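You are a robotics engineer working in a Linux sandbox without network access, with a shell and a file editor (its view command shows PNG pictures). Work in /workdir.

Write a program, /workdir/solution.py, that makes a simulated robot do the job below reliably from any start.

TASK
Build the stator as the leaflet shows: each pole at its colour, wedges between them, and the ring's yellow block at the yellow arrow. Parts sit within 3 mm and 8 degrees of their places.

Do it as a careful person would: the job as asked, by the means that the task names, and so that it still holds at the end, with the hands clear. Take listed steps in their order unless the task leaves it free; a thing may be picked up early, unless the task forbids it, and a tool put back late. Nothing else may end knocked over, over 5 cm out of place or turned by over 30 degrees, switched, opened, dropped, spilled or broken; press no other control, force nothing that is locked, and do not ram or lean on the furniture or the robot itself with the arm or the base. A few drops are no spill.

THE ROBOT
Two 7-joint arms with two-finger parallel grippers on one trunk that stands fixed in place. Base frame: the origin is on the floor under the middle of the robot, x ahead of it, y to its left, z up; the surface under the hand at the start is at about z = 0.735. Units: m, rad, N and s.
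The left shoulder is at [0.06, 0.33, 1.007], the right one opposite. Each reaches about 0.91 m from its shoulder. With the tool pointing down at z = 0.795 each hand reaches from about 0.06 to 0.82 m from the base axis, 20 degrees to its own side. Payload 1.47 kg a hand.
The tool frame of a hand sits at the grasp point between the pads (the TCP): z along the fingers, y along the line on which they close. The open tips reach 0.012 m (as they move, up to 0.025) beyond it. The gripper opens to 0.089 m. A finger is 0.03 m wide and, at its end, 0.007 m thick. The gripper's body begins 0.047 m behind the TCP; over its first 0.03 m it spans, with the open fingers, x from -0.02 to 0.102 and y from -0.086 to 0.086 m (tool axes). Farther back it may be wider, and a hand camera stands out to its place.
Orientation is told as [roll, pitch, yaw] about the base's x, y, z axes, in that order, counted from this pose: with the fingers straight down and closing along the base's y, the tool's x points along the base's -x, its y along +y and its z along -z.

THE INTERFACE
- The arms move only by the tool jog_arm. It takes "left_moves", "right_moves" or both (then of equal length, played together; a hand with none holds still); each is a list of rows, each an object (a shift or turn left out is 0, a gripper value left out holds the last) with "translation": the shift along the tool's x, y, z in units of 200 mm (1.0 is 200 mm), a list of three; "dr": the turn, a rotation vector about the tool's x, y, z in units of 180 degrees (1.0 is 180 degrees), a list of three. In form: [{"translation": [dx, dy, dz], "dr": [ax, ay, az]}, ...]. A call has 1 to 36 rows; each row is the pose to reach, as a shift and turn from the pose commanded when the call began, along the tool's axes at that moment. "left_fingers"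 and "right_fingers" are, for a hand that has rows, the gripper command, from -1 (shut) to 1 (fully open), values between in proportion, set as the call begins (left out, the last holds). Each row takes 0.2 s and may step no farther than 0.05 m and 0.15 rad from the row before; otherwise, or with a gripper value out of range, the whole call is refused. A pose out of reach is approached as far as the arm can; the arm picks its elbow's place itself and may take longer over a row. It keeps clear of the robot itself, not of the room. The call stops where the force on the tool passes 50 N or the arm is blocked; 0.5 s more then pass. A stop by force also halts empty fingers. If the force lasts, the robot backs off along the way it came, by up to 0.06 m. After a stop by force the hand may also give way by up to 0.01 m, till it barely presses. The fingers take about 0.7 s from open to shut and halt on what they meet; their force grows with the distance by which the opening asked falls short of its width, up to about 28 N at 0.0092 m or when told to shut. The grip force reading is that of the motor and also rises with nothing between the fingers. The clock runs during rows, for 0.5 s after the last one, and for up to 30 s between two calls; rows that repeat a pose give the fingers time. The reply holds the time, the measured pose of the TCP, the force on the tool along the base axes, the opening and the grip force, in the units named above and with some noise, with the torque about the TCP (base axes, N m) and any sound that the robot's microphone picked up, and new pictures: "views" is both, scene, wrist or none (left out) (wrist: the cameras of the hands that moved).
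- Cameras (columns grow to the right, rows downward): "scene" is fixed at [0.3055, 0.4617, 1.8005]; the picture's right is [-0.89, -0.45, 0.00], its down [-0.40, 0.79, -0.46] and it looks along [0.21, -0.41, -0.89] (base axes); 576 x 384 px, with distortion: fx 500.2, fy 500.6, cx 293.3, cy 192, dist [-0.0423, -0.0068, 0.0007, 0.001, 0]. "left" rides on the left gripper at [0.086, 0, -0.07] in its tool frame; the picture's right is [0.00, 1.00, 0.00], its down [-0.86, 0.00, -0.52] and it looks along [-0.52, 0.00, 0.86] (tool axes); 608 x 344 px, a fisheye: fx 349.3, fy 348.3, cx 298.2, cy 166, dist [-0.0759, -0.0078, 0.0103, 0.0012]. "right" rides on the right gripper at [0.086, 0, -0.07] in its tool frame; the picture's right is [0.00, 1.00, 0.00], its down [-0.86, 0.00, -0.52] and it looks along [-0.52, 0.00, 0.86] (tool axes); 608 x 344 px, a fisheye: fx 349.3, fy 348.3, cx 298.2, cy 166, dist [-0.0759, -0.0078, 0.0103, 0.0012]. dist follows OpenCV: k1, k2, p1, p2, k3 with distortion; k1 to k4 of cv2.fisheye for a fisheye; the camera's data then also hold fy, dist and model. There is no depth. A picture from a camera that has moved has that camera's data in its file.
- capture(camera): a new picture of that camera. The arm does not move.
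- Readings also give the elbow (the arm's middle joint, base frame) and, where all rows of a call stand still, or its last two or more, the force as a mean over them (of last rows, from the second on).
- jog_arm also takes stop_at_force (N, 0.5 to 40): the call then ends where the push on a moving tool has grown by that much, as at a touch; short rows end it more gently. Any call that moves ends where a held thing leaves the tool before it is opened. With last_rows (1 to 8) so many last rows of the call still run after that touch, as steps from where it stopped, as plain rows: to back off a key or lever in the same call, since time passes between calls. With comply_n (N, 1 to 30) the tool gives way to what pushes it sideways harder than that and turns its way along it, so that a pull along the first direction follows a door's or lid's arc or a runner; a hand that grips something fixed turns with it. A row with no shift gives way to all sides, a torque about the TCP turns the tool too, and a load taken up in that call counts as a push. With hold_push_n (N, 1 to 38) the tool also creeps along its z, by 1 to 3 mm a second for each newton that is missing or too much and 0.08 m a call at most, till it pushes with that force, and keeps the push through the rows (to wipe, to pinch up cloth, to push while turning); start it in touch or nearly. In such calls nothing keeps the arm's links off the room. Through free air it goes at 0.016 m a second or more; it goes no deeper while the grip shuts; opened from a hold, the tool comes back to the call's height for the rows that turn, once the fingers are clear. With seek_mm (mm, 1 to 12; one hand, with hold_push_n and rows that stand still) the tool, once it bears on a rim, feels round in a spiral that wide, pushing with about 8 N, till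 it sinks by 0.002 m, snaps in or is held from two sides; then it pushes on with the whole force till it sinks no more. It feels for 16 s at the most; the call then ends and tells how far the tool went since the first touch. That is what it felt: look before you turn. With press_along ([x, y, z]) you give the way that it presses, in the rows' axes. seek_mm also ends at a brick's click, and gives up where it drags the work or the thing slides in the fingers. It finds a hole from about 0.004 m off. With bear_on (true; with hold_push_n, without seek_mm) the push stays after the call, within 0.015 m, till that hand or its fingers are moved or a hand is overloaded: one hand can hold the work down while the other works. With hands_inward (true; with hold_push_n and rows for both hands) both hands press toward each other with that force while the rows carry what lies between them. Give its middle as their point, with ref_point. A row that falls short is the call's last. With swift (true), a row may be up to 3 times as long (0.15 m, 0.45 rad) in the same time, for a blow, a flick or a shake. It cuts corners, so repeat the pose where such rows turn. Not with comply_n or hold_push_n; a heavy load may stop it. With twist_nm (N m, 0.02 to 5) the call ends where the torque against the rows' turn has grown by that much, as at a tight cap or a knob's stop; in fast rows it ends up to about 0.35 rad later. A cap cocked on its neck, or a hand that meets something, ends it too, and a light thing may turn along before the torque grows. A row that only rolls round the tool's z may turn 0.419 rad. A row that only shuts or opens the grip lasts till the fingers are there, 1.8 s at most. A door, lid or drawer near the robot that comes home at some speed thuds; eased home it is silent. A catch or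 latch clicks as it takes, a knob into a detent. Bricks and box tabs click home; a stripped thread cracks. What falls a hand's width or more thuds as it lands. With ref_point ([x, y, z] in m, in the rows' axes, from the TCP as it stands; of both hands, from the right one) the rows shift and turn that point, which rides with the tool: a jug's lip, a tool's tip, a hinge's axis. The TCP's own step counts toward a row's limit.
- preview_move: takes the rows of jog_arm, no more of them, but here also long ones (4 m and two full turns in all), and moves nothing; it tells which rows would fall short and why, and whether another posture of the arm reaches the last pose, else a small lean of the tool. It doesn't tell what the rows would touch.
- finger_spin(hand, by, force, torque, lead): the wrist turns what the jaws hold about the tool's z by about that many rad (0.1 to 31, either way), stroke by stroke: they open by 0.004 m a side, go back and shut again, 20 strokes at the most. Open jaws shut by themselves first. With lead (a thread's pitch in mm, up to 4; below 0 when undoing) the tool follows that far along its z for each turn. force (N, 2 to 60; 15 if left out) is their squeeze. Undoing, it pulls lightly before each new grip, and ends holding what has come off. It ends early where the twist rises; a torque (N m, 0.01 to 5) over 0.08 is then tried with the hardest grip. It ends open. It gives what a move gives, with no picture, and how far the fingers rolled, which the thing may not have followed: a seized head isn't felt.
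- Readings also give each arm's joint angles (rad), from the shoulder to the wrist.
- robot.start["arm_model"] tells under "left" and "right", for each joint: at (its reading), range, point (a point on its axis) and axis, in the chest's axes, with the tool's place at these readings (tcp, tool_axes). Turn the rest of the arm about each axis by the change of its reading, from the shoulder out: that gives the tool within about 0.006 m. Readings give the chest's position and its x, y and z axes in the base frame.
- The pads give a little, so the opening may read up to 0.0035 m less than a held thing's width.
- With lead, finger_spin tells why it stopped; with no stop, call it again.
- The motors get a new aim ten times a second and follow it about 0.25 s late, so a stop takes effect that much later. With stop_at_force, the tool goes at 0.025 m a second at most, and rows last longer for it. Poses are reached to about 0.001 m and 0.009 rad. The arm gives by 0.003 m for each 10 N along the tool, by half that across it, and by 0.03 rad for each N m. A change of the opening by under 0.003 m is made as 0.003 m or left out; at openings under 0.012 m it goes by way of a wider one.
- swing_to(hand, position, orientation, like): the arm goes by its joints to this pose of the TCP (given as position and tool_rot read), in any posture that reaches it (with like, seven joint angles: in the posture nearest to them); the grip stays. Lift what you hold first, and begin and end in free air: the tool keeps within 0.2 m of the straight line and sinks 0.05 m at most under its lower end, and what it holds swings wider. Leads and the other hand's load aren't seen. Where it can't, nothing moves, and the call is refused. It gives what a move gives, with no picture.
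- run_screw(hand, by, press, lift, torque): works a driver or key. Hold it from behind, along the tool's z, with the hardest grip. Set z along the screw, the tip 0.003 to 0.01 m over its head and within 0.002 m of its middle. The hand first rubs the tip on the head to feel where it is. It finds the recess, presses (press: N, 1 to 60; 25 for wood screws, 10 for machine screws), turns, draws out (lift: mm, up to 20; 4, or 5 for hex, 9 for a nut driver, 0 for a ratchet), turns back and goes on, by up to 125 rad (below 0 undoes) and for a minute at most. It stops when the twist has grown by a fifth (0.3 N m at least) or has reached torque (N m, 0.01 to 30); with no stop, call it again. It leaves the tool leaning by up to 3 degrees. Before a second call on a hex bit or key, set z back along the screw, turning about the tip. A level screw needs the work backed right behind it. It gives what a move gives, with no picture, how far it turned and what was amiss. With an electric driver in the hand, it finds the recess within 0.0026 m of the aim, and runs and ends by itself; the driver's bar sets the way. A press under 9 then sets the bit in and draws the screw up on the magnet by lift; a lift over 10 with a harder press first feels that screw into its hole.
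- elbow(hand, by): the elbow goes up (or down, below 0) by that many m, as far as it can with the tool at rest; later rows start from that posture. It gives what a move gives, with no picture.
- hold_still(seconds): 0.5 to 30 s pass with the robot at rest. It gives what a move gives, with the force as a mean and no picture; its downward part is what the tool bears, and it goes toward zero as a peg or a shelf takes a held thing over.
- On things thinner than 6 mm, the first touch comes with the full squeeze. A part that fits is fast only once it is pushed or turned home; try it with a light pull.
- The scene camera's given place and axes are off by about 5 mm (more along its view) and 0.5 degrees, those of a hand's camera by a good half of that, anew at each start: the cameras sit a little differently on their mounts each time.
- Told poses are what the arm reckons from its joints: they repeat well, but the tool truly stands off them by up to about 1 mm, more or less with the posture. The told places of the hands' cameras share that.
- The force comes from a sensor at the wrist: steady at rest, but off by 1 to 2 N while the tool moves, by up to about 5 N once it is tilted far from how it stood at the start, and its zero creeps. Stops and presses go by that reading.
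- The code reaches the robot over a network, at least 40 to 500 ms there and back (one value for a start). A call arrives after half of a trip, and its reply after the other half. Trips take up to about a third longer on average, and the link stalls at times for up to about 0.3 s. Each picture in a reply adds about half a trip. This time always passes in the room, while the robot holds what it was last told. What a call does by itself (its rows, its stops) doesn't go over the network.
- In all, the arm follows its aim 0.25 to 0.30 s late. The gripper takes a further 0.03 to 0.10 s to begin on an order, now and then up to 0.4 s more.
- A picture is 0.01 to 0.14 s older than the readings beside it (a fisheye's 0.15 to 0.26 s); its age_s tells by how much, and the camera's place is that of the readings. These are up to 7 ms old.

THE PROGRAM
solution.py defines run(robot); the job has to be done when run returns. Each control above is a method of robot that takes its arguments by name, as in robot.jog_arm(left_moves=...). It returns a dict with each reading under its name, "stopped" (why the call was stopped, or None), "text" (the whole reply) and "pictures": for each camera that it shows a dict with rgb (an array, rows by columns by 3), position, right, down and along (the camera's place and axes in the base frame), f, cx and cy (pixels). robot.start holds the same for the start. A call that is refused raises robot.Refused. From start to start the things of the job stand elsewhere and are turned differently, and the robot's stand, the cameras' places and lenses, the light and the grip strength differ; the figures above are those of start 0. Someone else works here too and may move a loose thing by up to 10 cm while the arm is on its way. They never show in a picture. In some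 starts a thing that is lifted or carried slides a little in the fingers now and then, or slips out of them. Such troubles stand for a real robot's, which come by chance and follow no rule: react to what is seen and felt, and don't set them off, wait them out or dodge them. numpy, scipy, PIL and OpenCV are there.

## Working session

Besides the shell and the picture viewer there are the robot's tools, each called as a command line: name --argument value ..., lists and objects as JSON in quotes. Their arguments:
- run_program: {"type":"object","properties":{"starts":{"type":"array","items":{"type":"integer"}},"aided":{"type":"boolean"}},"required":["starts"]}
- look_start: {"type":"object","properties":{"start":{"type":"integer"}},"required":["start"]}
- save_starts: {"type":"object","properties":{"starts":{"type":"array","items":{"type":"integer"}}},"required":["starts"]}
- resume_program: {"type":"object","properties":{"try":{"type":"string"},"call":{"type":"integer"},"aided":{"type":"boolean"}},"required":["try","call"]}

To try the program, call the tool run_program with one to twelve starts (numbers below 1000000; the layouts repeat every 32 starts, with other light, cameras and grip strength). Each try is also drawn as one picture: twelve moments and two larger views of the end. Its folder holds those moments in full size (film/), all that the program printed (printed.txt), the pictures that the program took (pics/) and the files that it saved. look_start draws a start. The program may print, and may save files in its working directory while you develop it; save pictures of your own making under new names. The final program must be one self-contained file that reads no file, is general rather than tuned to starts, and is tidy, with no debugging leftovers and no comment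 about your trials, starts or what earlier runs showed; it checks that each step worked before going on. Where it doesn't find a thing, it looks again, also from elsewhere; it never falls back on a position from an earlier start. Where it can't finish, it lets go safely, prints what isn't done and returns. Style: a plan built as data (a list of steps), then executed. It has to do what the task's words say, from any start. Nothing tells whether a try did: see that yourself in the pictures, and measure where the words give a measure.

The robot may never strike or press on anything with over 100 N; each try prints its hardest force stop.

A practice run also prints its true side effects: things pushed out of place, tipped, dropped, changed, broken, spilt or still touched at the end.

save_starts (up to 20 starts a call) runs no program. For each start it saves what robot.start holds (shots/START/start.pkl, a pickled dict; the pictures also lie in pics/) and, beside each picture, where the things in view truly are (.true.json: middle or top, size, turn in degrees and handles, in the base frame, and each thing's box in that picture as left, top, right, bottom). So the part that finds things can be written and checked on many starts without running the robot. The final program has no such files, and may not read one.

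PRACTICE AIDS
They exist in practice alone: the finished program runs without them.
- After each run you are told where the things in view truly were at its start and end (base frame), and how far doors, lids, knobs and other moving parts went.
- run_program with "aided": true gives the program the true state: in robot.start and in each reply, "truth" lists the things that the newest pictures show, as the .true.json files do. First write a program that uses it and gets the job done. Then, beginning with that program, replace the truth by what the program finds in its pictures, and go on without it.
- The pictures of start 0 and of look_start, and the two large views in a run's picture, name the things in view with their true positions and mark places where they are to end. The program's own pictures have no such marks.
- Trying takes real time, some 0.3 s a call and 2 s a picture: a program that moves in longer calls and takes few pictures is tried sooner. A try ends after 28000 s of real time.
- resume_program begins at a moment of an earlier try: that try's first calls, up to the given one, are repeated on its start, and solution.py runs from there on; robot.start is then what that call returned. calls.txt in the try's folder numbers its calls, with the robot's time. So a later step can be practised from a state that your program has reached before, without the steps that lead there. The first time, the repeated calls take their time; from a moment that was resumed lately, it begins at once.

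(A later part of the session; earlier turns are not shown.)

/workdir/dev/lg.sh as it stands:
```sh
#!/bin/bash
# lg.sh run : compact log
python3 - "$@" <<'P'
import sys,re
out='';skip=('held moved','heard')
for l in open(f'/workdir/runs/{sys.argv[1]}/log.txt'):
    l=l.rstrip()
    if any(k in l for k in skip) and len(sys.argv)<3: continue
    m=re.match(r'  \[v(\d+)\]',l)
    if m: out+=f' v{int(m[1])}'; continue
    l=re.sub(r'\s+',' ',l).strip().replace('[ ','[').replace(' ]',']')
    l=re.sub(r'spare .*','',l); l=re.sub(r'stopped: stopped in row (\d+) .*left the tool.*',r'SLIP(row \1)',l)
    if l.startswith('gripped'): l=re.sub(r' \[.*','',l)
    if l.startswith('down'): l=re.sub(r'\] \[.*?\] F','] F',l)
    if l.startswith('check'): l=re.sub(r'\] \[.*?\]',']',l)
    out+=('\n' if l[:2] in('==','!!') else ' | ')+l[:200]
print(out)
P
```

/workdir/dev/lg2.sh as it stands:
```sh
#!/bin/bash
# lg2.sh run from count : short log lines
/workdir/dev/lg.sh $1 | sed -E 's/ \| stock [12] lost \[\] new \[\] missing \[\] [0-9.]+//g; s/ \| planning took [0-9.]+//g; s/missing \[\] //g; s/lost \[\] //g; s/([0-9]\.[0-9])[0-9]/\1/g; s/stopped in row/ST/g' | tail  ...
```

```bash
cd /workdir && cat src/00_head.py src/50_hand.py src/60_route.py
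```

```text
"""Build the six-pole stator: red, white and blue poles, then the wedges, then the ring.

Every part is found by fitting its known shape to the hand cameras' pictures. Before a part goes
in, it is measured in the fingers against the yoke in one and the same picture; it is then lowered
by feel, and looked at again where it sits.
"""
from contextlib import suppress
from copy import copy
from dataclasses import dataclass
from functools import cached_property, partial
from itertools import combinations, islice, product

import cv2
import numpy as np
from numpy.linalg import inv, norm
from scipy.optimize import linear_sum_assignment
from scipy.spatial import ConvexHull
from scipy.spatial.transform import Rotation

MM = 0.001
DEGREE = np.pi / 180
UP = np.array([0.0, 0.0, 1.0])
BENCH_Z = 0.735
BOARD_Z = BENCH_Z + 12 * MM


class Setback(Exception):
    """Something did not go as expected; the step has to look again and start over."""


# ---------------------------------------------------------------- moving

DOWN = np.diag([-1.0, 1.0, -1.0])
ARM_LENGTH = 0.649  # shoulder to wrist centre, stretched
WRIST_BEHIND, WRIST_ASIDE = 0.247, 0.076  # where the wrist centre lies from the TCP
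CLEAR_Z = BOARD_Z + YOKE_FLOOR + PIN_TOP + 10 * MM
SWING_SINK = 0.05
SKIRT = 0.11  # how far from the yoke's open bore a part is carried past it


def between(start, end, share):
    """The pose that lies this share of the straight way from start to end."""
    step = inv(start) @ end
    return start @ frame(step[:3, 3] * share, turn_of(step) * share)


def rows(way, stride):
    """Evenly spaced poses along a way, without its first."""
    steps = [inv(a) @ b for a, b in zip(way, way[1:])]
    length = np.cumsum([0.0] + [max(norm(step[:3, 3]) / stride, norm(turn_of(step)) / 0.13, 1e-6) for step in steps])
    places = np.interp(ticks(0.0, length[-1], 1.0)[1:], length, np.arange(len(way)))
    legs = np.minimum(places.astype(int), len(steps) - 1)
    return [between(way[leg], way[leg + 1], at - leg) for leg, at in zip(legs, places)]


def skirting(start, end, centre, share):
    """The point that lies this share of the way from start to end, going round a centre rather than over it."""
    a, b = [complex(*(point - centre)[:2]) for point in (start, end)]
    spiral = a * (b / a) ** share
    spot = spiral / abs(spiral) * max(abs(a + (b - a) * share), min(abs(spiral), SKIRT))
    return centre[0] + spot.real, centre[1] + spot.imag, start[2] + (end[2] - start[2]) * share


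def heading_of(tool):
    """The way that the camera's side of the hand faces, taken from the closing line."""
    return np.arctan2(tool[1, 1], tool[0, 1]) + np.pi / 2


class Hand:
    """One arm with its gripper and its camera."""

    def __init__(self, robot, side, parts):
        self.robot, self.side, self.parts = robot, side, parts
        self.outward = 1.0 if side == "left" else -1.0
        self.shoulder = np.add(robot.start["chest position"], (0.06, 0.33 * self.outward, 0.0))
        self.read(robot.start)
        self.aim = self.pose
        picture = robot.start["pictures"][side]
        axes = Rotation.from_matrix(np.array([picture["right"], picture["down"], picture["along"]], float).T)
        self.camera = inv(self.pose) @ frame(picture["position"], axes.as_rotvec())
        self.calibrated = False
        self.load = None  # the part in the fingers
        self.held = None  # its pose in the tool frame
        self.visited = []  # the tool poses at which it has gone for a part

    def read(self, reply):
        self.pose = frame(reply[f"{self.side}_position"])
        self.pose[:3, :3] = Rotation.from_euler("xyz", reply[f"{self.side}_tool_rot"]).as_matrix() @ DOWN
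        self.force = np.array(reply.get(f"{self.side}_mean force", reply[f"{self.side}_contact_force"]))
        self.opening = reply[f"{self.side}_opening"]
        self.joints = np.array(reply[f"{self.side}_joint angles"])
        self.reply = reply

    def reach(self, tools):
        """For tool poses: the arm's spare length, and the wrist's turn from the middle of its range."""
        back = tools[..., :3, 3] - WRIST_BEHIND * tools[..., :3, 2] - self.shoulder
        x, y, z = np.moveaxis(np.einsum("...i,...ij->...j", back, tools[..., :3, :3]), -1, 0)
        return ARM_LENGTH - np.hypot(np.hypot(x, y) - WRIST_ASIDE, z), np.arctan2(y, x)

    def within_reach(self, tool, spare):
        """The pose, drawn toward the shoulder as far as is needed to leave some spare length."""
        for _ in range(3):
            tool = shifted(tool, unit((self.shoulder - tool[:3, 3]) * (1, 1, 0)) * max(0.0, spare - self.reach(tool)[0]))
        return tool

    def tries(self, tool):
        """How often the hand has gone for a part at about this pose."""
        return sum(norm((pose - tool)[:3, 3]) < 6 * MM and norm((pose - tool)[:3, :3]) < 0.2 for pose in self.visited)

    def play(self, poses, opening=None, **options):
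        """Go through the poses, one a row. False if the arm was stopped or fell short."""
        for first in range(0, len(poses), 20):
            batch = poses[first:first + 20]
            steps = [inv(self.aim) @ pose for pose in batch]
            options[f"{self.side}_moves"] = [{"translation": (step[:3, 3] / 0.2).tolist(),
                                              "dr": (turn_of(step) / np.pi).tolist()} for step in steps]
            if opening is not None:
                options[f"{self.side}_fingers"] = float(np.clip(2 * opening / FULL_OPENING - 1, -1, 1))
            self.read(self.robot.jog_arm(**options))
            aim = self.nearest_on([self.aim, *batch]) if self.reply["stopped"] else batch[-1]
            self.aim = aim if self.is_at(aim, 2.5 * MM, 0.025) else self.pose
            self.mind_load()
            if self.reply["stopped"] or not self.is_at(batch[-1], 8 * MM, 0.05):
                return False
        return True

    def is_at(self, tool, distance, angle):
        miss = inv(tool) @ self.pose
        return norm(miss[:3, 3]) < distance and norm(turn_of(miss)) < angle

    def mind_load(self):
        if self.load and (self.opening < 5 * MM or "left the tool" in (self.reply["stopped"] or "")):
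            name, self.load, self.aim = self.load.kind.name, None, self.pose
            raise Setback(f"the {name} slipped out of the fingers")

    def nearest_on(self, way):
        """The pose on the way that the tool has got to; a stop leaves the commanded pose there."""
        poses = [between(a, b, share) for a, b in zip(way, way[1:])
                 for share in ticks(0, 1, 0.2 * MM / (norm(a[:3, 3] - b[:3, 3]) + 0.2 * MM))]
        return min(poses, key=lambda pose: norm(pose[:3, 3] - self.pose[:3, 3]))

    def move(self, tool, stride=0.03):
        """Go straight to a pose."""
        return self.play(rows([self.aim, tool], stride))

    def feel(self, way, force):
        """Go slowly along the poses till something pushes back. True if nothing did."""
        return self.play([row for start, end in zip([self.aim, *way], way) for row in rows([start, end], 5 * MM)],
                         stop_at_force=force)

    def crossing(self, start, end, around=None):
        """Poses from start to end, if need be around a point, that stay in reach and in the wrist's range."""
        wrist = self.outward * self.joints[6]
        wrist_turn = self.reach(end)[1] - wrist - wrap(self.reach(start)[1] - wrist)
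        turn = wrist_turn + wrap(heading_of(end) - heading_of(start) - wrist_turn)
        spare = min(0.02, self.reach(start)[0], self.reach(end)[0])
        way = []
        for share in np.linspace(0.0, 1.0, 41):
            pose = yawed(turn * share) @ between(start, yawed(-turn) @ end, share)
            pose[:3, 3] = (between(start, end, share)[:3, 3] if around is None
                           else skirting(start[:3, 3], end[:3, 3], around, share))
            way.append(self.within_reach(pose, spare))
        return way

    def lowest(self, tool):
        """The level of the lowest point of the hand and its load."""
        points = hand_corners(self.opening)
        if self.load:
            points = np.vstack([points, place(self.held, self.load.kind.shape.corners)])
        return place(tool, points)[:, 2].min()

    def above(self, tool, extra=0.0):
        """The pose, raised so that the hand and its load clear everything on the board, and by extra more."""
        level = max([CLEAR_Z, *(part.corners[:, 2].max() + 8 * MM for part in self.parts)])
        return raised(tool, max(0.0, level + extra - self.lowest(tool)))

    def rise(self, extra=0.0):
        """Go straight up, as far as the arm reaches, till the hand and its load are clear."""
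        tool = self.above(self.aim, extra)
        if tool[2, 3] > self.aim[2, 3] + 1 * MM:
            self.move(self.within_reach(tool, 2 * MM))

    def carry(self, tool, around=None):
        """Rise, cross over everything on the board, and end above the pose."""
        self.rise()
        if tilt_of(inv(self.aim) @ yawed(heading_of(self.aim) - heading_of(tool)) @ tool) > 0.4:
            self.swing(tool)
        way = [self.above(pose) for pose in self.crossing(self.aim, self.above(tool), around)]
        if not self.play(rows([self.aim, *way], 0.03)):
            raise Setback(f"the {self.side} hand didn't get there ({self.reply['stopped'] or 'out of reach'})")

    def swing(self, tool):
        """Go by the joints to a pose, or high above it, and bring the arm into an easy posture."""
        self.rise(SWING_SINK)
        tool = self.within_reach(self.above(tool, SWING_SINK), 0.015)
        like = [-self.outward * self.bearing(tool[:3, 3]), 0.5, 0.0, 1.5, 0.0, 1.1, self.outward * self.reach(tool)[1]]
        angles = Rotation.from_matrix(tool[:3, :3] @ DOWN).as_euler("xyz")
        try:
            self.read(self.robot.swing_to(hand=self.side, position=tool[:3, 3].tolist(), orientation=angles.tolist(),
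                                          like=[float(angle) for angle in like]))
        except self.robot.Refused:
            self.play(rows([self.above(pose) for pose in self.crossing(self.aim, tool)], 0.03))
        else:
            self.aim = self.pose if self.reply["stopped"] else tool
            self.mind_load()

    def set_fingers(self, opening):
        self.play([self.aim] * 2, opening)

    def look(self, opening=None):
        """A view taken at rest, if need be after setting the fingers."""
        still = 1 if opening is None or abs(opening - self.opening) < 2 * MM else 4
        self.play([self.aim] * still, opening, views="wrist")
        fingers = [(FINGER, pose) for pose in finger_poses(self.pose, self.opening)]
        return View(self.reply["pictures"][self.side], self.pose @ self.camera, fingers)

    def viewpoint(self, target, distance, heading, slant=0.0):
        """The tool pose whose camera looks at the target from the heading's side, slant off the vertical."""
        camera = yawed(heading, target) @ frame(turn=(0.0, slant, 0.0)) @ raised(np.eye(4), distance)
        camera[:3, :3] = camera[:3, :3] @ np.array([[0.0, -1.0, 0.0], [-1.0, 0.0, 0.0], [0.0, 0.0, -1.0]])
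        return self.within_reach(camera @ inv(self.camera), 0.02)

    def look_at(self, target, distance, turn=0.0):
        """A view from straight above the target, with the wrist turned from the middle of its range."""
        self.swing(self.viewpoint(target, distance, self.bearing(target) + turn))
        return self.look(FULL_OPENING)

    def look_twice(self, target):
        """Two close views of the target from above, side by side."""
        self.swing(self.viewpoint(target, 0.26, self.bearing(target)))
        middle, views = self.aim, []
        for side in (-1, 1):
            self.move(shifted(middle, 0.04 * side * middle[:3, 1]))
            views.append(self.look(FULL_OPENING))
        return views

    def park(self):
        self.swing(self.viewpoint(self.shoulder + (0.39, 0.17 * self.outward, -0.25), 0.38, 0.3 * self.outward, 0.3))

    def bearing(self, point):
        """The direction from the shoulder to a point."""
        return np.arctan2(point[1] - self.shoulder[1], point[0] - self.shoulder[0])
# ---------------------------------------------------------------- choosing hands and grips

JAW_GAPS = {6 * MM: 0.0, 3.5 * MM: 0.3, 2 * MM: 3.0}  # between pad and part as the fingers come down, and their costs
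RELEASE_GAP = 3 * MM
DETOUR = 6.0  # the cost of setting a part down on the way
DEAD_END = 100.0  # the cost of leaving it where no way onward is known
EXTENT = np.array([0.35, 0.6])  # half the size of a height map, whose cells are 1 mm wide
FINGER_SKIN, GRIPPER_SKIN = [np.vstack([shape.edge, shape.skin]) for shape in (FINGER, GRIPPER)]


@dataclass
class Move:
    """One pick and place: to the seat with this index, or to a pose on the board."""
    cost: float
    hand: Hand
    part: Part
    grip: Grip
    opening: float
    target: np.ndarray
    seat: int | None = None


def backed_off(tool, distance):
    """The tool moved as nearly upward as it can without a shift along its closing line."""
    return shifted(tool, distance * unit(UP - tool[2, 1] * tool[:3, 1]))


def cells(points):
    """The index into a height map for points in the yoke's frame."""
    return tuple(np.rint((np.clip(points[..., axis], -half, half) + half) / MM).astype(int)
                 for axis, half in enumerate(EXTENT))


def stamped(heights, bodies):
    """The height map, raised to the tops of (shape, pose) pairs in the yoke's frame."""
    heights = heights.copy()
    for solid, pose in [(solid, pose) for shape, pose in bodies for solid in shape.solids]:
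        window = tuple(slice(index.min(), index.max() + 1) for index in cells(place(pose, solid.corners)))
        x, y = np.mgrid[window] * MM - EXTENT[:, None, None]
        a, b, c, d = (solid.planes @ inv(pose)).T[..., None, None]
        c = np.where(abs(c) < 1e-6, 1e-6, c)
        z = -(a * x + b * y + d) / c
        top, bottom = np.where(c > 0, z, np.inf).min(0), np.where(c < 0, z, -np.inf).max(0)
        heights[window] = np.maximum(heights[window], np.where(top >= bottom, top, -np.inf))
    return heights


BARE = stamped(np.full(np.add(cells(EXTENT), 1), BENCH_Z - BOARD_Z, np.float32),
               [(FIXTURES, np.eye(4)), (YOKE, np.eye(4))])


class Room:
    """What the hands have to keep clear of, as a map of its heights."""

    def __init__(self, yoke, parts):
        self.yoke, self.local = yoke, inv(yoke)
        self.heights = stamped(BARE, [(part.kind.shape, self.local @ part.pose) for part in parts])
        self.fine, self.coarse = [cv2.dilate(self.heights, np.ones((size, size), np.uint8)) for size in (3, 15)]

    def level(self, point):
        return self.yoke[2, 3] + self.heights[cells(place(self.local, point))]

    def clearance(self, points, level):
        """How far points lie from the nearest thing that rises above the level."""
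        low = (self.heights < level - self.yoke[2, 3]).astype(np.uint8)
        return MM * cv2.distanceTransform(low, cv2.DIST_L2, 5)[cells(place(self.local, points))]

    def admits(self, tools, opening, roomy=False):
        """Whether the hand can come down to tool poses; if roomy, with some room to spare."""
        def clear(points, heights, margin):
            local = self.local @ tools
            spots = points @ np.swapaxes(local[..., :3, :3], -1, -2) + local[..., None, :3, 3]
            return np.all(spots[..., 2] > heights[cells(spots)] + margin, axis=-1)

        fingers = finger_points(opening, FINGER_SKIN[::12] if roomy else FINGER_SKIN)
        return clear(fingers, self.coarse if roomy else self.fine, 0.5 * MM) & clear(GRIPPER_SKIN, self.coarse, 5 * MM)

    def stops(self, kind):
        """Poses at which a part could be set down on the board, and what a stay there costs."""
        spots = place(self.yoke, list(product(ticks(-0.11, 0.11, 0.045), ticks(-0.34, 0.34, 0.045), [0.0])))
        poses, costs = [], []
        for spot, room in zip(spots, self.clearance(spots, self.yoke[2, 3] + 1 * MM) - kind.shape.radius):
            for rest, yaw in product(kind.set_downs, np.radians(range(0, 360, 30))) if room > 0.0 else ():
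                poses.append(yawed(yaw, spot) @ shifted(rest, place(rest, kind.shape.middle) * (-1, -1, 0)))
                costs.append(DETOUR + 40.0 * max(0.0, 0.06 - room))
        return np.array(poses).reshape(-1, 4, 4), np.array(costs)


def strain(hands, shape, grips, poses):
    """The cost, by pose, hand and grip, of holding a part there and of lifting it clear from there."""
    heights = poses[:, 2, :].T
    lowest = (shape.corners @ heights[:3]).min(0) + heights[3]
    tools = poses[:, None] @ np.array([grip.tool for grip in grips])
    lifted = tools.copy()
    lifted[..., 2, 3] += np.maximum(CLEAR_Z - lowest, 10 * MM)[:, None]
    sound = (tools[..., 2, 2] < -0.4) & (abs(tools[..., 2, 1]) < 0.6)
    costs = []
    for hand in hands:
        spare, wrist = hand.reach(lifted)
        wrist = np.maximum(abs(wrist), abs(hand.reach(tools)[1]))
        cost = (np.maximum(0.0, 0.05 - spare) / 0.017) ** 2 + 2 * np.maximum(0.0, wrist - 2.0) ** 2 + abs(spare - 0.2)
        costs.append(np.where(sound & (spare > 5 * MM) & (spare < 0.3) & (wrist < 2.7), cost, np.inf))
    return np.stack(costs, axis=1) + [grip.cost for grip in grips] + 4 * tools[:, None, :, 2, 1] ** 2


class Router:
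    """The ways in which one loose part can be brought on; the first of the hands is the one at work."""

    def __init__(self, hands, yoke, parts, part, last_resort=False):
        self.hands, self.part, self.kind = hands, part, part.kind
        self.room = Room(yoke, [other for other in parts if other is not part])
        part.pose = min((part.pose @ twin for twin in self.kind.twins), key=lambda pose: pose[:3, 2] @ (1.0, 0.0, -3.0))
        grips = self.kind.grips
        if not part.upright:
            level, lowest = self.room.level(part.middle), part.corners[:, 2].min()
            if abs(lowest - level) < 4 * MM:  # it lies on what is under it, whose height is better known
                part.pose, lowest = raised(part.pose, level - lowest), level
            grips = grips + rescue_grips(self.kind.shape, part.pose, max(level, lowest))
        if last_resort:
            grips = grips + scattered_grips(*part.body)
        costs = np.array([self.first_costs(grips, gap) + extra for gap, extra in JAW_GAPS.items()])
        best = [index for index in np.argsort(costs.min(axis=(0, 1)))[:30] if np.isfinite(costs[..., index]).any()]
        self.grips, self.pick = [grips[index] for index in best], costs.min(0)[:, best]
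        self.gaps = np.array(list(JAW_GAPS))[costs.min(1).argmin(0)[best]]

    def costs(self, grips, poses, gap, roomy=False):
        """The cost, by pose, hand and grip, of holding the part where the fingers have this gap to open in."""
        costs = strain(self.hands, self.kind.shape, grips, poses)
        for index, grip in enumerate(grips):
            worth = np.flatnonzero(np.isfinite(costs[..., index]).any(1))
            costs[worth[~self.room.admits(poses[worth] @ grip.tool, grip.width + 2 * gap, roomy)], :, index] = np.inf
        return costs

    def first_costs(self, grips, gap):
        """The cost, by hand and grip, of taking hold where the part is; what was tried before costs more."""
        tried = [[hand.tries(self.part.pose @ grip.tool) for grip in grips] for hand in self.hands]
        opened, shut = [self.costs(grips, self.part.pose[None], space)[0] for space in (gap, -2 * MM)]
        return np.maximum(opened, shut) + 2.0 * np.array(tried) + [[0.0], [1.0]]

    def move(self, cost, hand, grip, target, seat=None):
        opening = self.grips[grip].width + 2 * self.gaps[grip]
        return Move(cost, self.hands[hand], self.part, self.grips[grip], opening, target, seat)

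    def seating(self, grips, goal):
        """The cost, by hand and grip, of putting the part into the yoke."""
        return np.where([grip.seating for grip in grips], self.costs(grips, goal[None], RELEASE_GAP)[0], np.inf)

    @cached_property
    def stops(self):
        """Poses on the board, what a stay there costs, and the costs of leaving and of fetching the part there."""
        poses, stay = self.room.stops(self.kind)
        return poses, stay, *(self.costs(grips, poses, max(JAW_GAPS), True) for grips in (self.grips, self.kind.grips))

    def by_stop(self, put):
        """The best move to a stop, or None; put is the cost of the last leg of the way on from there."""
        poses, stay, leave, fetch = self.stops
        if not np.isfinite(leave).any():
            return None
        onward = stay + (fetch + put).min(axis=(1, 2))
        for _ in range(2):
            again = (fetch + onward[:, None, None]).min(0)
            onward = np.minimum(onward, stay + (fetch + again).min(axis=(1, 2)))
        total = self.pick + leave + np.minimum(onward, stay + DEAD_END)[:, None, None]
        stop, hand, grip = np.unravel_index(total.argmin(), total.shape)
        return self.move(total.min(), hand, grip, poses[stop]) if np.isfinite(total.min()) else None

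    def to_seat(self, seat):
        """The cheapest first move on the way to the seat, or None."""
        if not self.grips:
            return None
        goal = self.room.yoke @ raised(self.kind.seats[seat], self.kind.release)
        total = self.pick + self.seating(self.grips, goal)
        moves = [self.move(total.min(), *np.unravel_index(total.argmin(), total.shape), goal, seat)]
        if total.min() > DETOUR:
            moves.append(self.by_stop(self.seating(self.kind.grips, goal)))
        return min((move for move in moves if move and move.cost < DEAD_END), key=lambda move: move.cost, default=None)

    def aside(self):
        """The cheapest move to an open place on the board, or None."""
        return self.by_stop(np.where([grip.seating for grip in self.kind.grips], 0.0, np.inf)) if self.grips else None


def free_seats(parts, kind):
    return sorted(set(range(len(kind.seats))) - {part.seat for part in parts if part.kind is kind})


def next_move(hands, yoke, parts, kind, favourite):
    """The move to go on with for a kind of part, or None.

    What has fallen on the yoke comes first. The parts are shared out among the free seats; where none can be
    gripped, a neighbour has to make room.
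    """
    loose = [part for part in parts if part.seat is None]
    strays = [part for part in loose if norm((part.middle - yoke[:3, 3])[:2]) < 80 * MM]
    routers = [Router(hands, yoke, parts, part) for part in strays or loose if strays or part.kind is kind]
    if len(strays) < 2 and all(router.kind is kind for router in routers):
        options = [[router.to_seat(seat) for seat in free_seats(parts, kind)] for router in routers] or [[]]
        pairs = zip(*linear_sum_assignment([[move.cost if move else DEAD_END for move in row] for row in options]))
        if moves := [options[row][column] for row, column in pairs if options[row][column]]:
            return min(moves, key=lambda move: move.cost - (move.part is favourite))
    gaps = {part: min((norm(part.middle - router.part.middle) for router in routers), default=1.0) for part in loose}
    in_the_way = [part for part in sorted(loose, key=gaps.get) if part in strays or 0.0 < gaps[part] < 0.08]
    cases = [*((part, False) for part in in_the_way), *((router.part, True) for router in routers)]
    return next(filter(None, (Router(hands, yoke, parts, *case).aside() for case in cases)), None)
```

```bash
cd /workdir && cat runs/022_start293/printed.txt | cut -c1-300 | tail -50; dev/lg2.sh 022_start293 1 400 300 | tail -42
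```

```text
seat ring 1: the right hand didn't get there (out of reach)
seat ring 1: the ring slipped out of the fingers
The stator is built.
 v1 v2 v3 v4 v5 | stock 1 new 6 missing ['wedge', 'ring'] 0.9 v6 v7 v8 v9 | stock 1 new [('wedge', [487, -312, 780], 0), ('wedge', [488, -374, 780], 0), ('wedge', [487, -250, 780], 0), ('wedge', [552, -374, 780], 0), ('wedge', [552, -312, 780], 0), ('wedge', [552, -25 v10 | sight 0.8
== red pole right 1 0.5 lean 0.1 [518.9 65.1 785.2] tilt 0.1 gripcost 0.0 gap 6.0 -> [560.2 -124. 759.9] 0 | gripped 17.9 18.0 v11 | in hand 0.6 | down [-0.1 -0. -0.1] F [1.1 -0.1 2.1] False  v12 | check [0.1 0. 0.8] 0.6 v13 | sight 0.6
== red pole right 0 0.7 lean 30.1 [694.4 75.5 785.1] tilt 0.1 gripcost 0.2 gap 6.0 -> [644.7 -75.1 759.8] 0 | gripped 17.9 18.0 v14 | in hand 0.6 | down [0.8 0.7 0.3] F [-0.4 -0. -0.6] True  v15 | check [-0.2 0. -2.] 0.7 v16 | sight 0.7
== white pole right 1 0.8 lean 30.0 [607.1 141.9 785.1] tilt 0.0 gripcost 0.2 gap 6.0 -> [602.5 -148.4 759.9] 0 | gripped 17.9 18.0 v17 | in hand 0.5 | down [0.3 0.1 -0.6] F [0.3 -1.5 2.4] False  v18 | check [0.2 -0.4 1.2] 0.8 v19 | sight 0.7
== white pole left 0 0.4 lean 10.0 [696.9 141.8 785.4] tilt 0.0 gripcost 0.0 gap 6.0 -> [602.4 -50.7 759.8] 0 | gripped 17.9 18.0 v20 | in hand 0.7 | down [0. -0.4 0.6] F [-0.5 -0.3 -2.1] True  v21 | check [-0.6 -0.4 1.1] 0.7 v22 | sight 0.7
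== blue pole left 0 0.2 lean 10.0 [605.3 65.5 785.2] tilt 0.1 gripcost 0.0 gap 6.0 -> [560.1 -75.2 759.8] 0 | gripped 17.9 18.0 v23 | in hand 0.8 | down [-0.2 -0. 0.3] F [0. -0.2 -0.1] True  v24 | check [-0.1 -0.1 0.5] 0.6 v25 | sight 0.7
== blue pole left 1 0.7 lean 20.0 [528.4 146.4 785.2] tilt 0.0 gripcost 0.1 gap 6.0 -> [644.8 -123.9 759.8] 0 | gripped 17.9 18.0 v26 | in hand 0.6 | down [-0.3 0.2 0.] F [-1.1 0.5 2.2] False  v27 | check [-0.1 0.1 0.1] 0.6 v28 | sight 0.6
== wedge left 1 0.5 lean 20.0 [487.4 -249.8 780.3] tilt 0.0 gripcost 0.1 gap 6.0 -> [627. -56.8 775.8] 0 | gripped 16.1 15.6 v29 | in hand 0.6 | down [-0.1 0.1 16.7] F [1.4 -0.6 -0.7] False  v30 | check [0.4 -0.2 0.6] 0.6 v31 | sight 0.6
== wedge left 2 1.1 lean 30.0 [486.9 -312.1 780.3] tilt 0.0 gripcost 0.2 gap 6.0 -> [577.7 -56.9 775.8] 0 | gripped 16.1 15.6 v32 | in hand 0.7 | down [-0. 0.1 16.6] F [2.4 -1. -0.2] False  v33 | check [0.1 -0.7 7.2] 0.8 | pressed 0.9 [-2.8 3.5 8.1] v34 | check [0.1 0.2 0.] 0.6 v35 | sight 0.8
== wedge right 4 0.1 lean 0.0 [552.3 -373.8 780.2] tilt 0.0 gripcost 0.0 gap 6.0 -> [577.9 -142.3 775.9] 0 | gripped 16.1 15.6 v36 | in hand 0.8 | down [0.4 0.4 15.] F [0.4 0.6 0.1] False  v37 | check [0.1 0.1 0.6] 0.7 v38 | sight 0.7
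== wedge right 5 0.1 lean 0.1 [552.5 -250. 780.3] tilt 0.1 gripcost 0.0 gap 6.0 -> [627.2 -142.2 775.8] 0 | gripped 16.1 15.6 v39 | in hand 0.7 | down [-0.2 0.4 16.] F [0.1 -0.1 0.1] False  v40 | check [-0. 0.2 0.4] 0.7 v41 | sight 0.8
== wedge right 0 0.1 lean 0.1 [552.4 -312.1 780.4] tilt 0.1 gripcost 0.0 gap 6.0 -> [651.7 -99.5 775.8] 0 | gripped 15.6 15.6 v42 | in hand 0.7 | down [0.3 0.5 16.2] F [0.2 -0.1 -0.] False  v43 | check [0.1 0.2 1.1] 0.7 v44 | sight 0.8
== wedge right 3 0.1 lean 0.0 [487.4 -374.1 780.3] tilt 0.0 gripcost 0.0 gap 6.0 -> [553.1 -99.6 775.9] 0 | gripped 16.1 15.6 v45 | in hand 0.7 | down [0.5 -0.2 15.9] F [0.1 0.1 -0.2] False  v46 | check [0.5 -0.2 0.2] 0.6 v47 | sight 0.8
== ring right 0 0.1 lean 0.1 [672.5 -315.3 766.8] tilt 0.1 gripcost 0.0 gap 6.0 -> [602.5 -99.5 824.6] 0 | gripped 17.9 17.6
!! seat ring 1: the right hand didn't get there (out of reach) [547.1 -107.9 871.] 389.7 v48 v49 v50 | sight 0.3 | stock 1 lost ['ring'] new [('ring', [675, -318, 767], 0)] 0.3 v51 v52 v53 | sight 0.8
== ring right 0 0.1 lean 0.1 [674.7 -317.8 766.8] tilt 0.1 gripcost 0.0 gap 6.0 -> [602.5 -99.5 824.6] 0 | gripped 17.9 17.6 | SLIP(row 9)
!! seat ring 1: the ring slipped out of the fingers [558.7 -99.2 875.5] 437.8 v54 v55 | stock 2 new [] missing ['ring'] 16.2 v56 | stock 1 new [] missing ['ring'] 0.0 v57 | stock 1 new [] missing ['ring'] 0.6 v58 v59 | stock 2 new [('ring', [563, -209, 787], 35)] 22.6 v60 v61 | sight 0.7
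== ring right 0 0.7 lean 25.7 [563.2 -209.1 787.3] tilt 35.2 gripcost 0.0 gap 6.0 -> [602.5 -99.5 824.6] 0 | gripped 17.9 17.6 v62 | in hand 0.7 | down [0.8 0.8 0.8] F [0.2 -0.5 0.6] True  v63 | check [0.8 0.4 0.8] 0.7
```

```bash
cd /workdir && tail -75 runs/022_start293/calls.txt | cut -c1-260; grep -n "ring" -A12 runs/022_start293/log.txt | tail -120 | cut -c1-330 | sed -n 1,110p
```

```text
207 375.3 s jog_arm
208 376.6 s jog_arm
209 377.9 s swing_to
210 379.5 s jog_arm
211 380.8 s jog_arm
212 384.8 s jog_arm
213 386.0 s jog_arm
214 387.2 s jog_arm
215 389.7 s jog_arm
216 390.5 s jog_arm
217 392.7 s jog_arm
218 397.0 s jog_arm
219 398.2 s jog_arm
220 399.2 s jog_arm
221 400.2 s jog_arm
222 401.2 s jog_arm
223 403.6 s swing_to
224 404.6 s jog_arm
225 406.6 s jog_arm
226 407.8 s jog_arm
227 408.6 s jog_arm
228 411.6 s swing_to
229 413.4 s jog_arm
230 414.6 s jog_arm
231 417.4 s swing_to
232 418.5 s jog_arm
233 420.3 s jog_arm
234 421.7 s jog_arm
235 422.5 s jog_arm
236 425.8 s swing_to
237 427.6 s jog_arm
238 428.8 s jog_arm
239 432.7 s jog_arm
240 434.1 s jog_arm
241 435.3 s jog_arm
242 437.8 s jog_arm
243 439.1 s jog_arm
244 440.1 s jog_arm
245 443.1 s swing_to
246 444.1 s jog_arm
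247 446.1 s jog_arm
248 447.4 s jog_arm
249 448.2 s jog_arm
250 466.2 s swing_to
251 467.1 s jog_arm
252 469.8 s swing_to
253 471.4 s jog_arm
254 475.1 s swing_to
255 476.1 s jog_arm
256 476.9 s jog_arm
257 478.2 s jog_arm
258 479.0 s jog_arm
259 504.9 s swing_to
260 505.9 s jog_arm
261 506.7 s jog_arm
262 507.9 s jog_arm
263 508.8 s jog_arm
264 510.6 s jog_arm
265 511.4 s jog_arm
266 515.2 s swing_to
267 516.2 s jog_arm
268 519.4 s jog_arm
269 520.6 s jog_arm
270 522.2 s jog_arm
271 523.2 s jog_arm
272 524.8 s swing_to
273 526.0 s jog_arm
274 526.8 s jog_arm
275 529.6 s jog_arm
276 531.0 s jog_arm
277 531.9 s jog_arm
278 532.7 s jog_arm
279 535.1 s jog_arm
280 536.1 s jog_arm
281 539.4 s swing_to
6:  stock 1 lost [] new 6 missing ['wedge', 'ring'] 0.98
7-  [v006] t=28.9
8-  [v007] t=32.1
9-  [v008] t=36.0
10-  [v009] t=39.2
11:  stock 1 lost [] new [('wedge', [487, -312, 780], 0), ('wedge', [488, -374, 780], 0), ('wedge', [487, -250, 780], 0), ('wedge', [552, -374, 780], 0), ('wedge', [552, -312, 780], 0), ('wedge', [552, -250, 780], 0), ('ring', [672, -315, 767], 0)] missing [] 0.8
12-  [v010] t=45.0
13-  sight 0.81
14-== red pole right 1 0.5 lean 0.18 [518.9  65.1 785.2] tilt 0.18 gripcost 0.0 gap 6.0 -> [ 560.2 -124.   759.9] 0
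15-  gripped 17.9 18.0 [-0.2  0.2 -0.1]
16-  [v011] t=57.5
17-  in hand 0.65
18-  held moved [ 0.1  0.1 -0. ] [-0.8  1.4  1. ] w 17.9
19-  down [-0.1 -0.  -0.1] [-2.7 -0.6 -2.1] F [ 1.1 -0.1  2.1] False spare 173.41 [ 0.7  0.4 -0.3  1.9  0.2  0.8 -0.2]
20-  [v012] t=67.6
21-  check [0.1 0.  0.8] [ -1.6 -11.8   3. ] 0.64
22-  [v013] t=72.8
23-  sight 0.6
--
137:== ring right 0 0.1 lean 0.13 [ 672.5 -315.3  766.8] tilt 0.13 gripcost 0.0 gap 6.0 -> [602.5 -99.5 824.6] 0
138-  gripped 17.9 17.6 [-0.1 -0.1  0.4]
139:!! seat ring 1: the right hand didn't get there (out of reach) [ 547.1 -107.9  871. ] 389.7
140-  [v048] t=406.6
141-  [v049] t=408.6
142-  [v050] t=413.4
143-  sight 0.35
144:  stock 1 lost ['ring'] new [('ring', [675, -318, 767], 0)] missing [] 0.35
145-  [v051] t=420.3
146-  [v052] t=422.5
147-  [v053] t=427.6
148-  sight 0.83
149:== ring right 0 0.1 lean 0.16 [ 674.7 -317.8  766.8] tilt 0.16 gripcost 0.0 gap 6.0 -> [602.5 -99.5 824.6] 0
150-  gripped 17.9 17.6 [ 0.2 -0.1  0.5]
151-  stopped: stopped in row 9 (right hand): the held thing left the tool; the commanded pose is now the measured one 437.8
152:!! seat ring 1: the ring slipped out of the fingers [558.7 -99.2 875.5] 437.8
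153-  [v054] t=446.1
154-  [v055] t=448.2
155:  stock 2 lost [] new [] missing ['ring'] 16.28
156-  [v056] t=467.1
157:  stock 1 lost [] new [] missing ['ring'] 0.03
158-  [v057] t=471.4
159:  stock 1 lost [] new [] missing ['ring'] 0.68
160-  [v058] t=476.9
161-  [v059] t=479.0
162:  stock 2 lost [] new [('ring', [563, -209, 787], 35)] missing [] 22.62
163-  [v060] t=506.7
164-  [v061] t=508.8
165-  sight 0.75
166:== ring right 0 0.7 lean 25.74 [ 563.2 -209.1  787.3] tilt 35.23 gripcost 0.03 gap 6.0 -> [602.5 -99.5 824.6] 0
167-  gripped 17.9 17.6 [ 0.4 -0.1  0.7]
168-  [v062] t=526.8
169-  in hand 0.7
170-  held moved [0.  0.1 0.1] [-2.2 -0.5 -0.4] w 17.9
171-  down [0.8 0.8 0.8] [ 0.3 -2.9 -0.5] F [ 0.2 -0.5  0.6] True spare 144.38 [ 0.4  0.4  0.1  1.8 -0.2  1.   2.2]
172-  [v063] t=532.7
173-  check [0.8 0.4 0.8] [ 0.2 -2.8  0.1] 0.75
```

View /workdir/runs/022_start293/film.png

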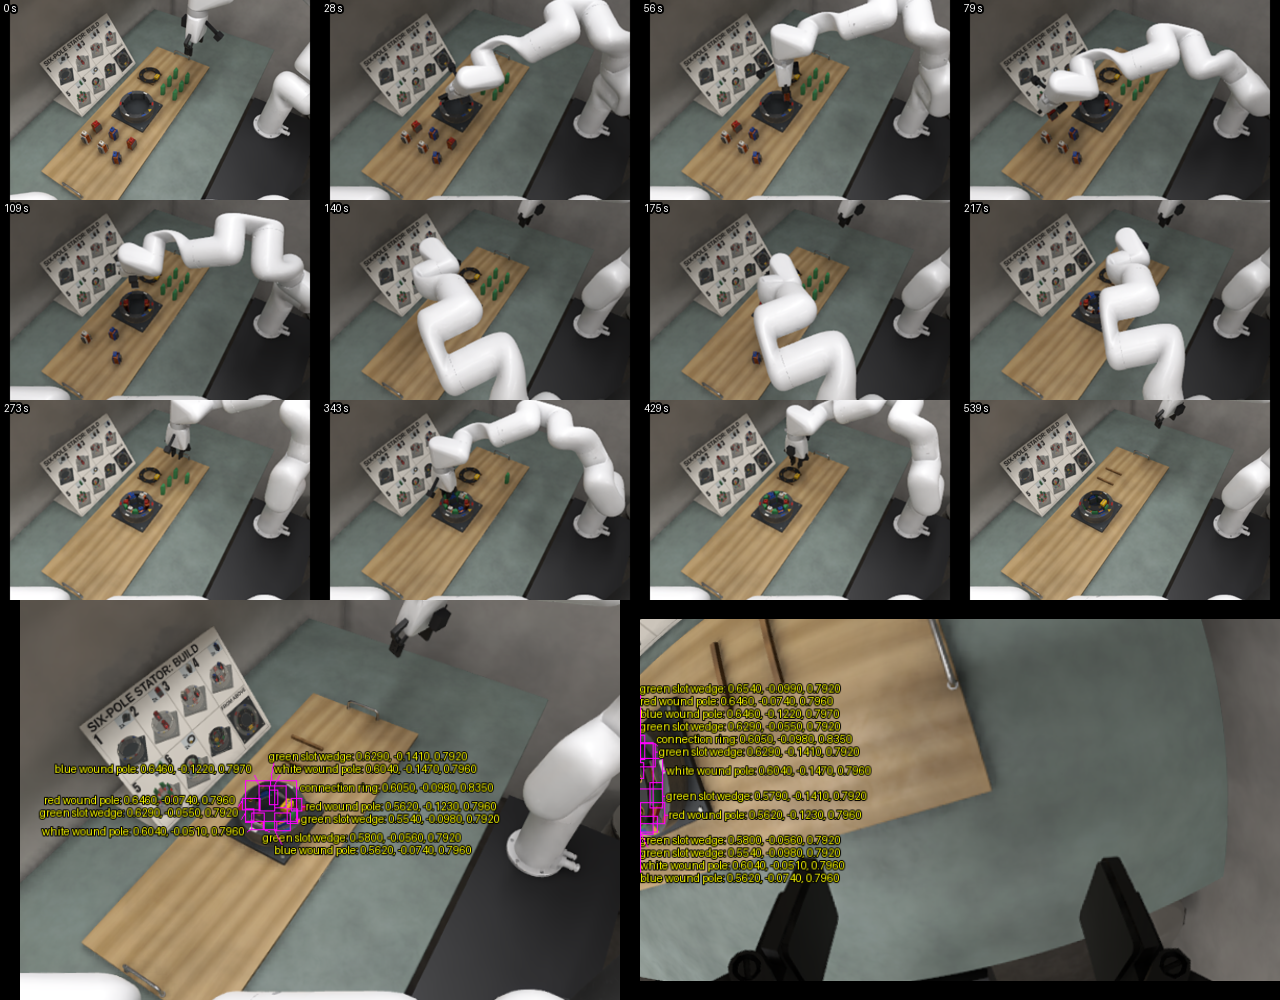

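```bash
cd /workdir && cp solution.py /tmp/solution_022.py && cat > solution.py <<'EOF'
def run(robot):
    print(robot.start.get("text"))
    for k, v in robot.start.items():
        if k not in ("text", "pictures", "arm_model"):
            print(k, v)
    r = robot.hold_still(seconds=1.0)
    print(r["text"])
    for cam in ("scene", "right"):
        robot.capture(camera=cam)
EOF
cat dev/debug.py
```

```text
import pickle, time as _time
np.set_printoptions(precision=1, suppress=True, linewidth=200)
_log = open("log.txt", "w")
def LOG(*a):
    print(*[round(float(x), 2) if isinstance(x, (float, np.floating)) else x for x in a], file=_log, flush=True)
_look = Hand.look
_n = [0]
def look(self, *a):
    view = _look(self, *a)
    _n[0] += 1
    d = {k: v for k, v in self.reply.items() if k != "text"}
    d.update(camera=self.camera, held=self.held if self.load else None, kind=self.load.kind.name if self.load else None)
    if _b: d.update(yoke=_b[0].yoke, parts=[(p.kind.name, p.pose, p.seat) for p in _b[0].parts])
    pickle.dump(d, open(f"v{_n[0]:03d}_{self.side}.pkl", "wb"))
    LOG(f"  [v{_n[0]:03d}] t={self.reply['clock']}")
    return view
Hand.look = look
_b = []
_init = Builder.__init__
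def init(self, robot):
    _init(self, robot); _b.append(self)
Builder.__init__ = init
_read = Hand.read
def read(self, reply):
    _read(self, reply)
    if reply.get("stopped") and "changed by as much" not in str(reply["stopped"]): LOG("  stopped:", reply["stopped"], reply["clock"])
    for k in reply:
        if "sound" in k or "heard" in k: LOG("  ", k, reply[k], reply["clock"])
Hand.read = read
_measure = Builder.measure
def measure(self, view, **k):
    h = self.hand; before = h.held
    ok = _measure(self, view, **k)
    pad = frame((0, 0, 0.02)); ch = inv(pad) @ h.held @ inv(before) @ pad
    LOG("  held moved", ch[:3, 3] / MM, turn_of(ch) * 1000, "w", h.opening * 1000)
    return ok
Builder.measure = measure

_stock = Builder.take_stock
def stock(self, views, *a):
    t = _time.time(); before = list(self.parts); _stock(self, views, *a)
    if a and self.parts == before and not self.missing(): return
    LOG("  stock", len(views), "lost", [p.kind.name for p in before if p not in self.parts], "new", [(p.kind.name, (p.middle * 1000).round().astype(int).tolist(), round(np.degrees(tilt_of(p.pose)))) for p in self.parts if p not in before] if before else len(self.parts), "missing", [k.name for k in self.missing()], _time.time() - t)
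Builder.take_stock = stock
_next = next_move
def next_move(*a):
    t = _time.time(); m = _next(*a)
    if _time.time() - t > 8: LOG("  planning took", _time.time() - t)
    return m
```

resume_program --try "022_start293" --call 215

```text
start 293: the program ran to its end; ended at 391 s after 3 calls; force stops 0; side effects: st ring is still touched; picture: runs/023_start293/film.png
truly, at the start (base frame, m): red wound pole middle [0.518, 0.065, 0.784], turned -90.0 degrees; green slot wedge middle [0.487, -0.25, 0.78], turned -90.0 degrees; white wound pole middle [0.607, 0.142, 0.784], turned 0.0 degrees; green slot wedge middle [0.487, -0.312, 0.78], turned -90.0 degrees; blue wound pole middle [0.529, 0.147, 0.784], turned 117.0 degrees; green slot wedge middle [0.487, -0.374, 0.78], turned -90.0 degrees; red wound pole middle [0.694, 0.075, 0.784], turned -100.0 degrees; green slot wedge middle [0.552, -0.25, 0.78], turned -90.0 degrees; white wound pole middle [0.697, 0.142, 0.784], turned 0.0 degrees; green slot wedge middle [0.552, -0.312, 0.78], turned -90.0 degrees; blue wound pole middle [0.605, 0.065, 0.784], turned 90.0 degrees; green slot wedge middle [0.552, -0.374, 0.78], turned -90.0 degrees; connection ring middle [0.672, -0.315, 0.767], turned -90.0 degrees; stator yoke middle [0.602, -0.1, 0.775], turned -90.0 degrees; stator kit board middle [0.602, -0.1, 0.757], turned -90.0 degrees
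truly, at the end (base frame, m): red wound pole middle [0.562, -0.123, 0.796], turned 120.0 degrees; green slot wedge middle [0.629, -0.055, 0.792], turned -30.0 degrees; white wound pole middle [0.604, -0.146, 0.797], turned -179.0 degrees; green slot wedge middle [0.58, -0.056, 0.792], turned 30.0 degrees; blue wound pole middle [0.646, -0.122, 0.797], turned -120.0 degrees; green slot wedge middle [0.554, -0.098, 0.792], turned 90.0 degrees; red wound pole middle [0.646, -0.074, 0.796], turned -60.0 degrees; green slot wedge middle [0.629, -0.141, 0.792], turned -149.0 degrees; white wound pole middle [0.604, -0.05, 0.796], turned 1.0 degrees; green slot wedge middle [0.654, -0.098, 0.792], turned -90.0 degrees; blue wound pole middle [0.562, -0.074, 0.796], turned 60.0 degrees; green slot wedge middle [0.579, -0.141, 0.792], turned 151.0 degrees; connection ring middle [0.59, -0.112, 0.843], turned -93.0 degrees; stator yoke middle [0.604, -0.098, 0.775], turned -90.0 degrees; stator kit board middle [0.604, -0.099, 0.757], turned -90.0 degrees; stator leaflet middle [0.897, -0.159, 0.868], turned -91.0 degrees
clock: 389.7
left_position: [0.4926, 0.5127, 1.0335]
left_tool_rot: [-0.005, 0.251, -2.845]
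left_contact_force: [-0.2, 0.8, 0.1]
left_ft_torque: [-0.14, -0.02, -0.02]
left_opening: 0.0221
left_gripper_force: 0.0
left_joint angles: [-0.415, -0.216, 0.005, 2.155, 0.03, 0.953, -0.127]
left_elbow: [0.0491, 0.325, 1.304]
right_position: [0.5473, -0.1081, 0.8708]
right_tool_rot: [-0.042, -0.029, -1.595]
right_contact_force: [-26.2, -16.3, 6.6]
right_ft_torque: [-0.48, 0.66, -0.72]
right_opening: 0.0187
right_gripper_force: 28.1
right_joint angles: [0.141, 0.375, 0.323, 1.85, -0.148, 0.99, -1.014]
right_elbow: [0.2099, -0.292, 1.261]
right joints allow a turn about the tool's z of: [4.363, -2.443]
chest position: [-0.0007, -0.0004, 1.0068]
chest axes: [[1.0, 0.0, 0.0007], [0.0, 1.0, 0.0003], [-0.0007, -0.0003, 1.0]]
stopped None
clock 389.7
left_position [0.4926, 0.5127, 1.0335]
left_tool_rot [-0.005, 0.251, -2.845]
left_contact_force [-0.2, 0.8, 0.1]
left_ft_torque [-0.14, -0.02, -0.02]
left_opening 0.0221
left_gripper_force 0.0
left_joint angles [-0.415, -0.216, 0.005, 2.155, 0.03, 0.953, -0.127]
left_elbow [0.0491, 0.325, 1.304]
right_position [0.5473, -0.1081, 0.8708]
right_tool_rot [-0.042, -0.029, -1.595]
right_contact_force [-26.2, -16.3, 6.6]
right_ft_torque [-0.48, 0.66, -0.72]
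right_opening 0.0187
right_gripper_force 28.1
right_joint angles [0.141, 0.375, 0.323, 1.85, -0.148, 0.99, -1.014]
right_elbow [0.2099, -0.292, 1.261]
right joints allow a turn about the tool's z of [4.363, -2.443]
chest position [-0.0007, -0.0004, 1.0068]
chest axes [[1.0, 0.0, 0.0007], [0.0, 1.0, 0.0003], [-0.0007, -0.0003, 1.0]]
clock: 391.2
left_position: [0.4927, 0.5127, 1.0335]
left_tool_rot: [-0.003, 0.25, -2.845]
left_contact_force: [-0.2, 0.8, 0.1]
left_mean force: [-0.21, 0.72, 0.06]
left_ft_torque: [-0.13, -0.03, -0.01]
left_opening: 0.0221
left_gripper_force: 0.0
left_joint angles: [-0.415, -0.216, 0.003, 2.155, 0.03, 0.955, -0.127]
left_elbow: [0.05, 0.325, 1.3039]
right_position: [0.5475, -0.1076, 0.8708]
right_tool_rot: [-0.042, -0.028, -1.597]
right_contact_force: [-24.9, -15.4, 5.8]
right_mean force: [-25.1, -15.77, 5.84]
right_ft_torque: [-0.45, 0.67, -0.75]
right_opening: 0.0187
right_gripper_force: 28.1
right_joint angles: [0.141, 0.377, 0.325, 1.848, -0.147, 0.991, -1.014]
right_elbow: [0.2099, -0.292, 1.261]
chest position: [-0.0007, -0.0004, 1.0068]
chest axes: [[1.0, 0.0, 0.0007], [0.0, 1.0, 0.0004], [-0.0007, -0.0004, 1.0]]
```

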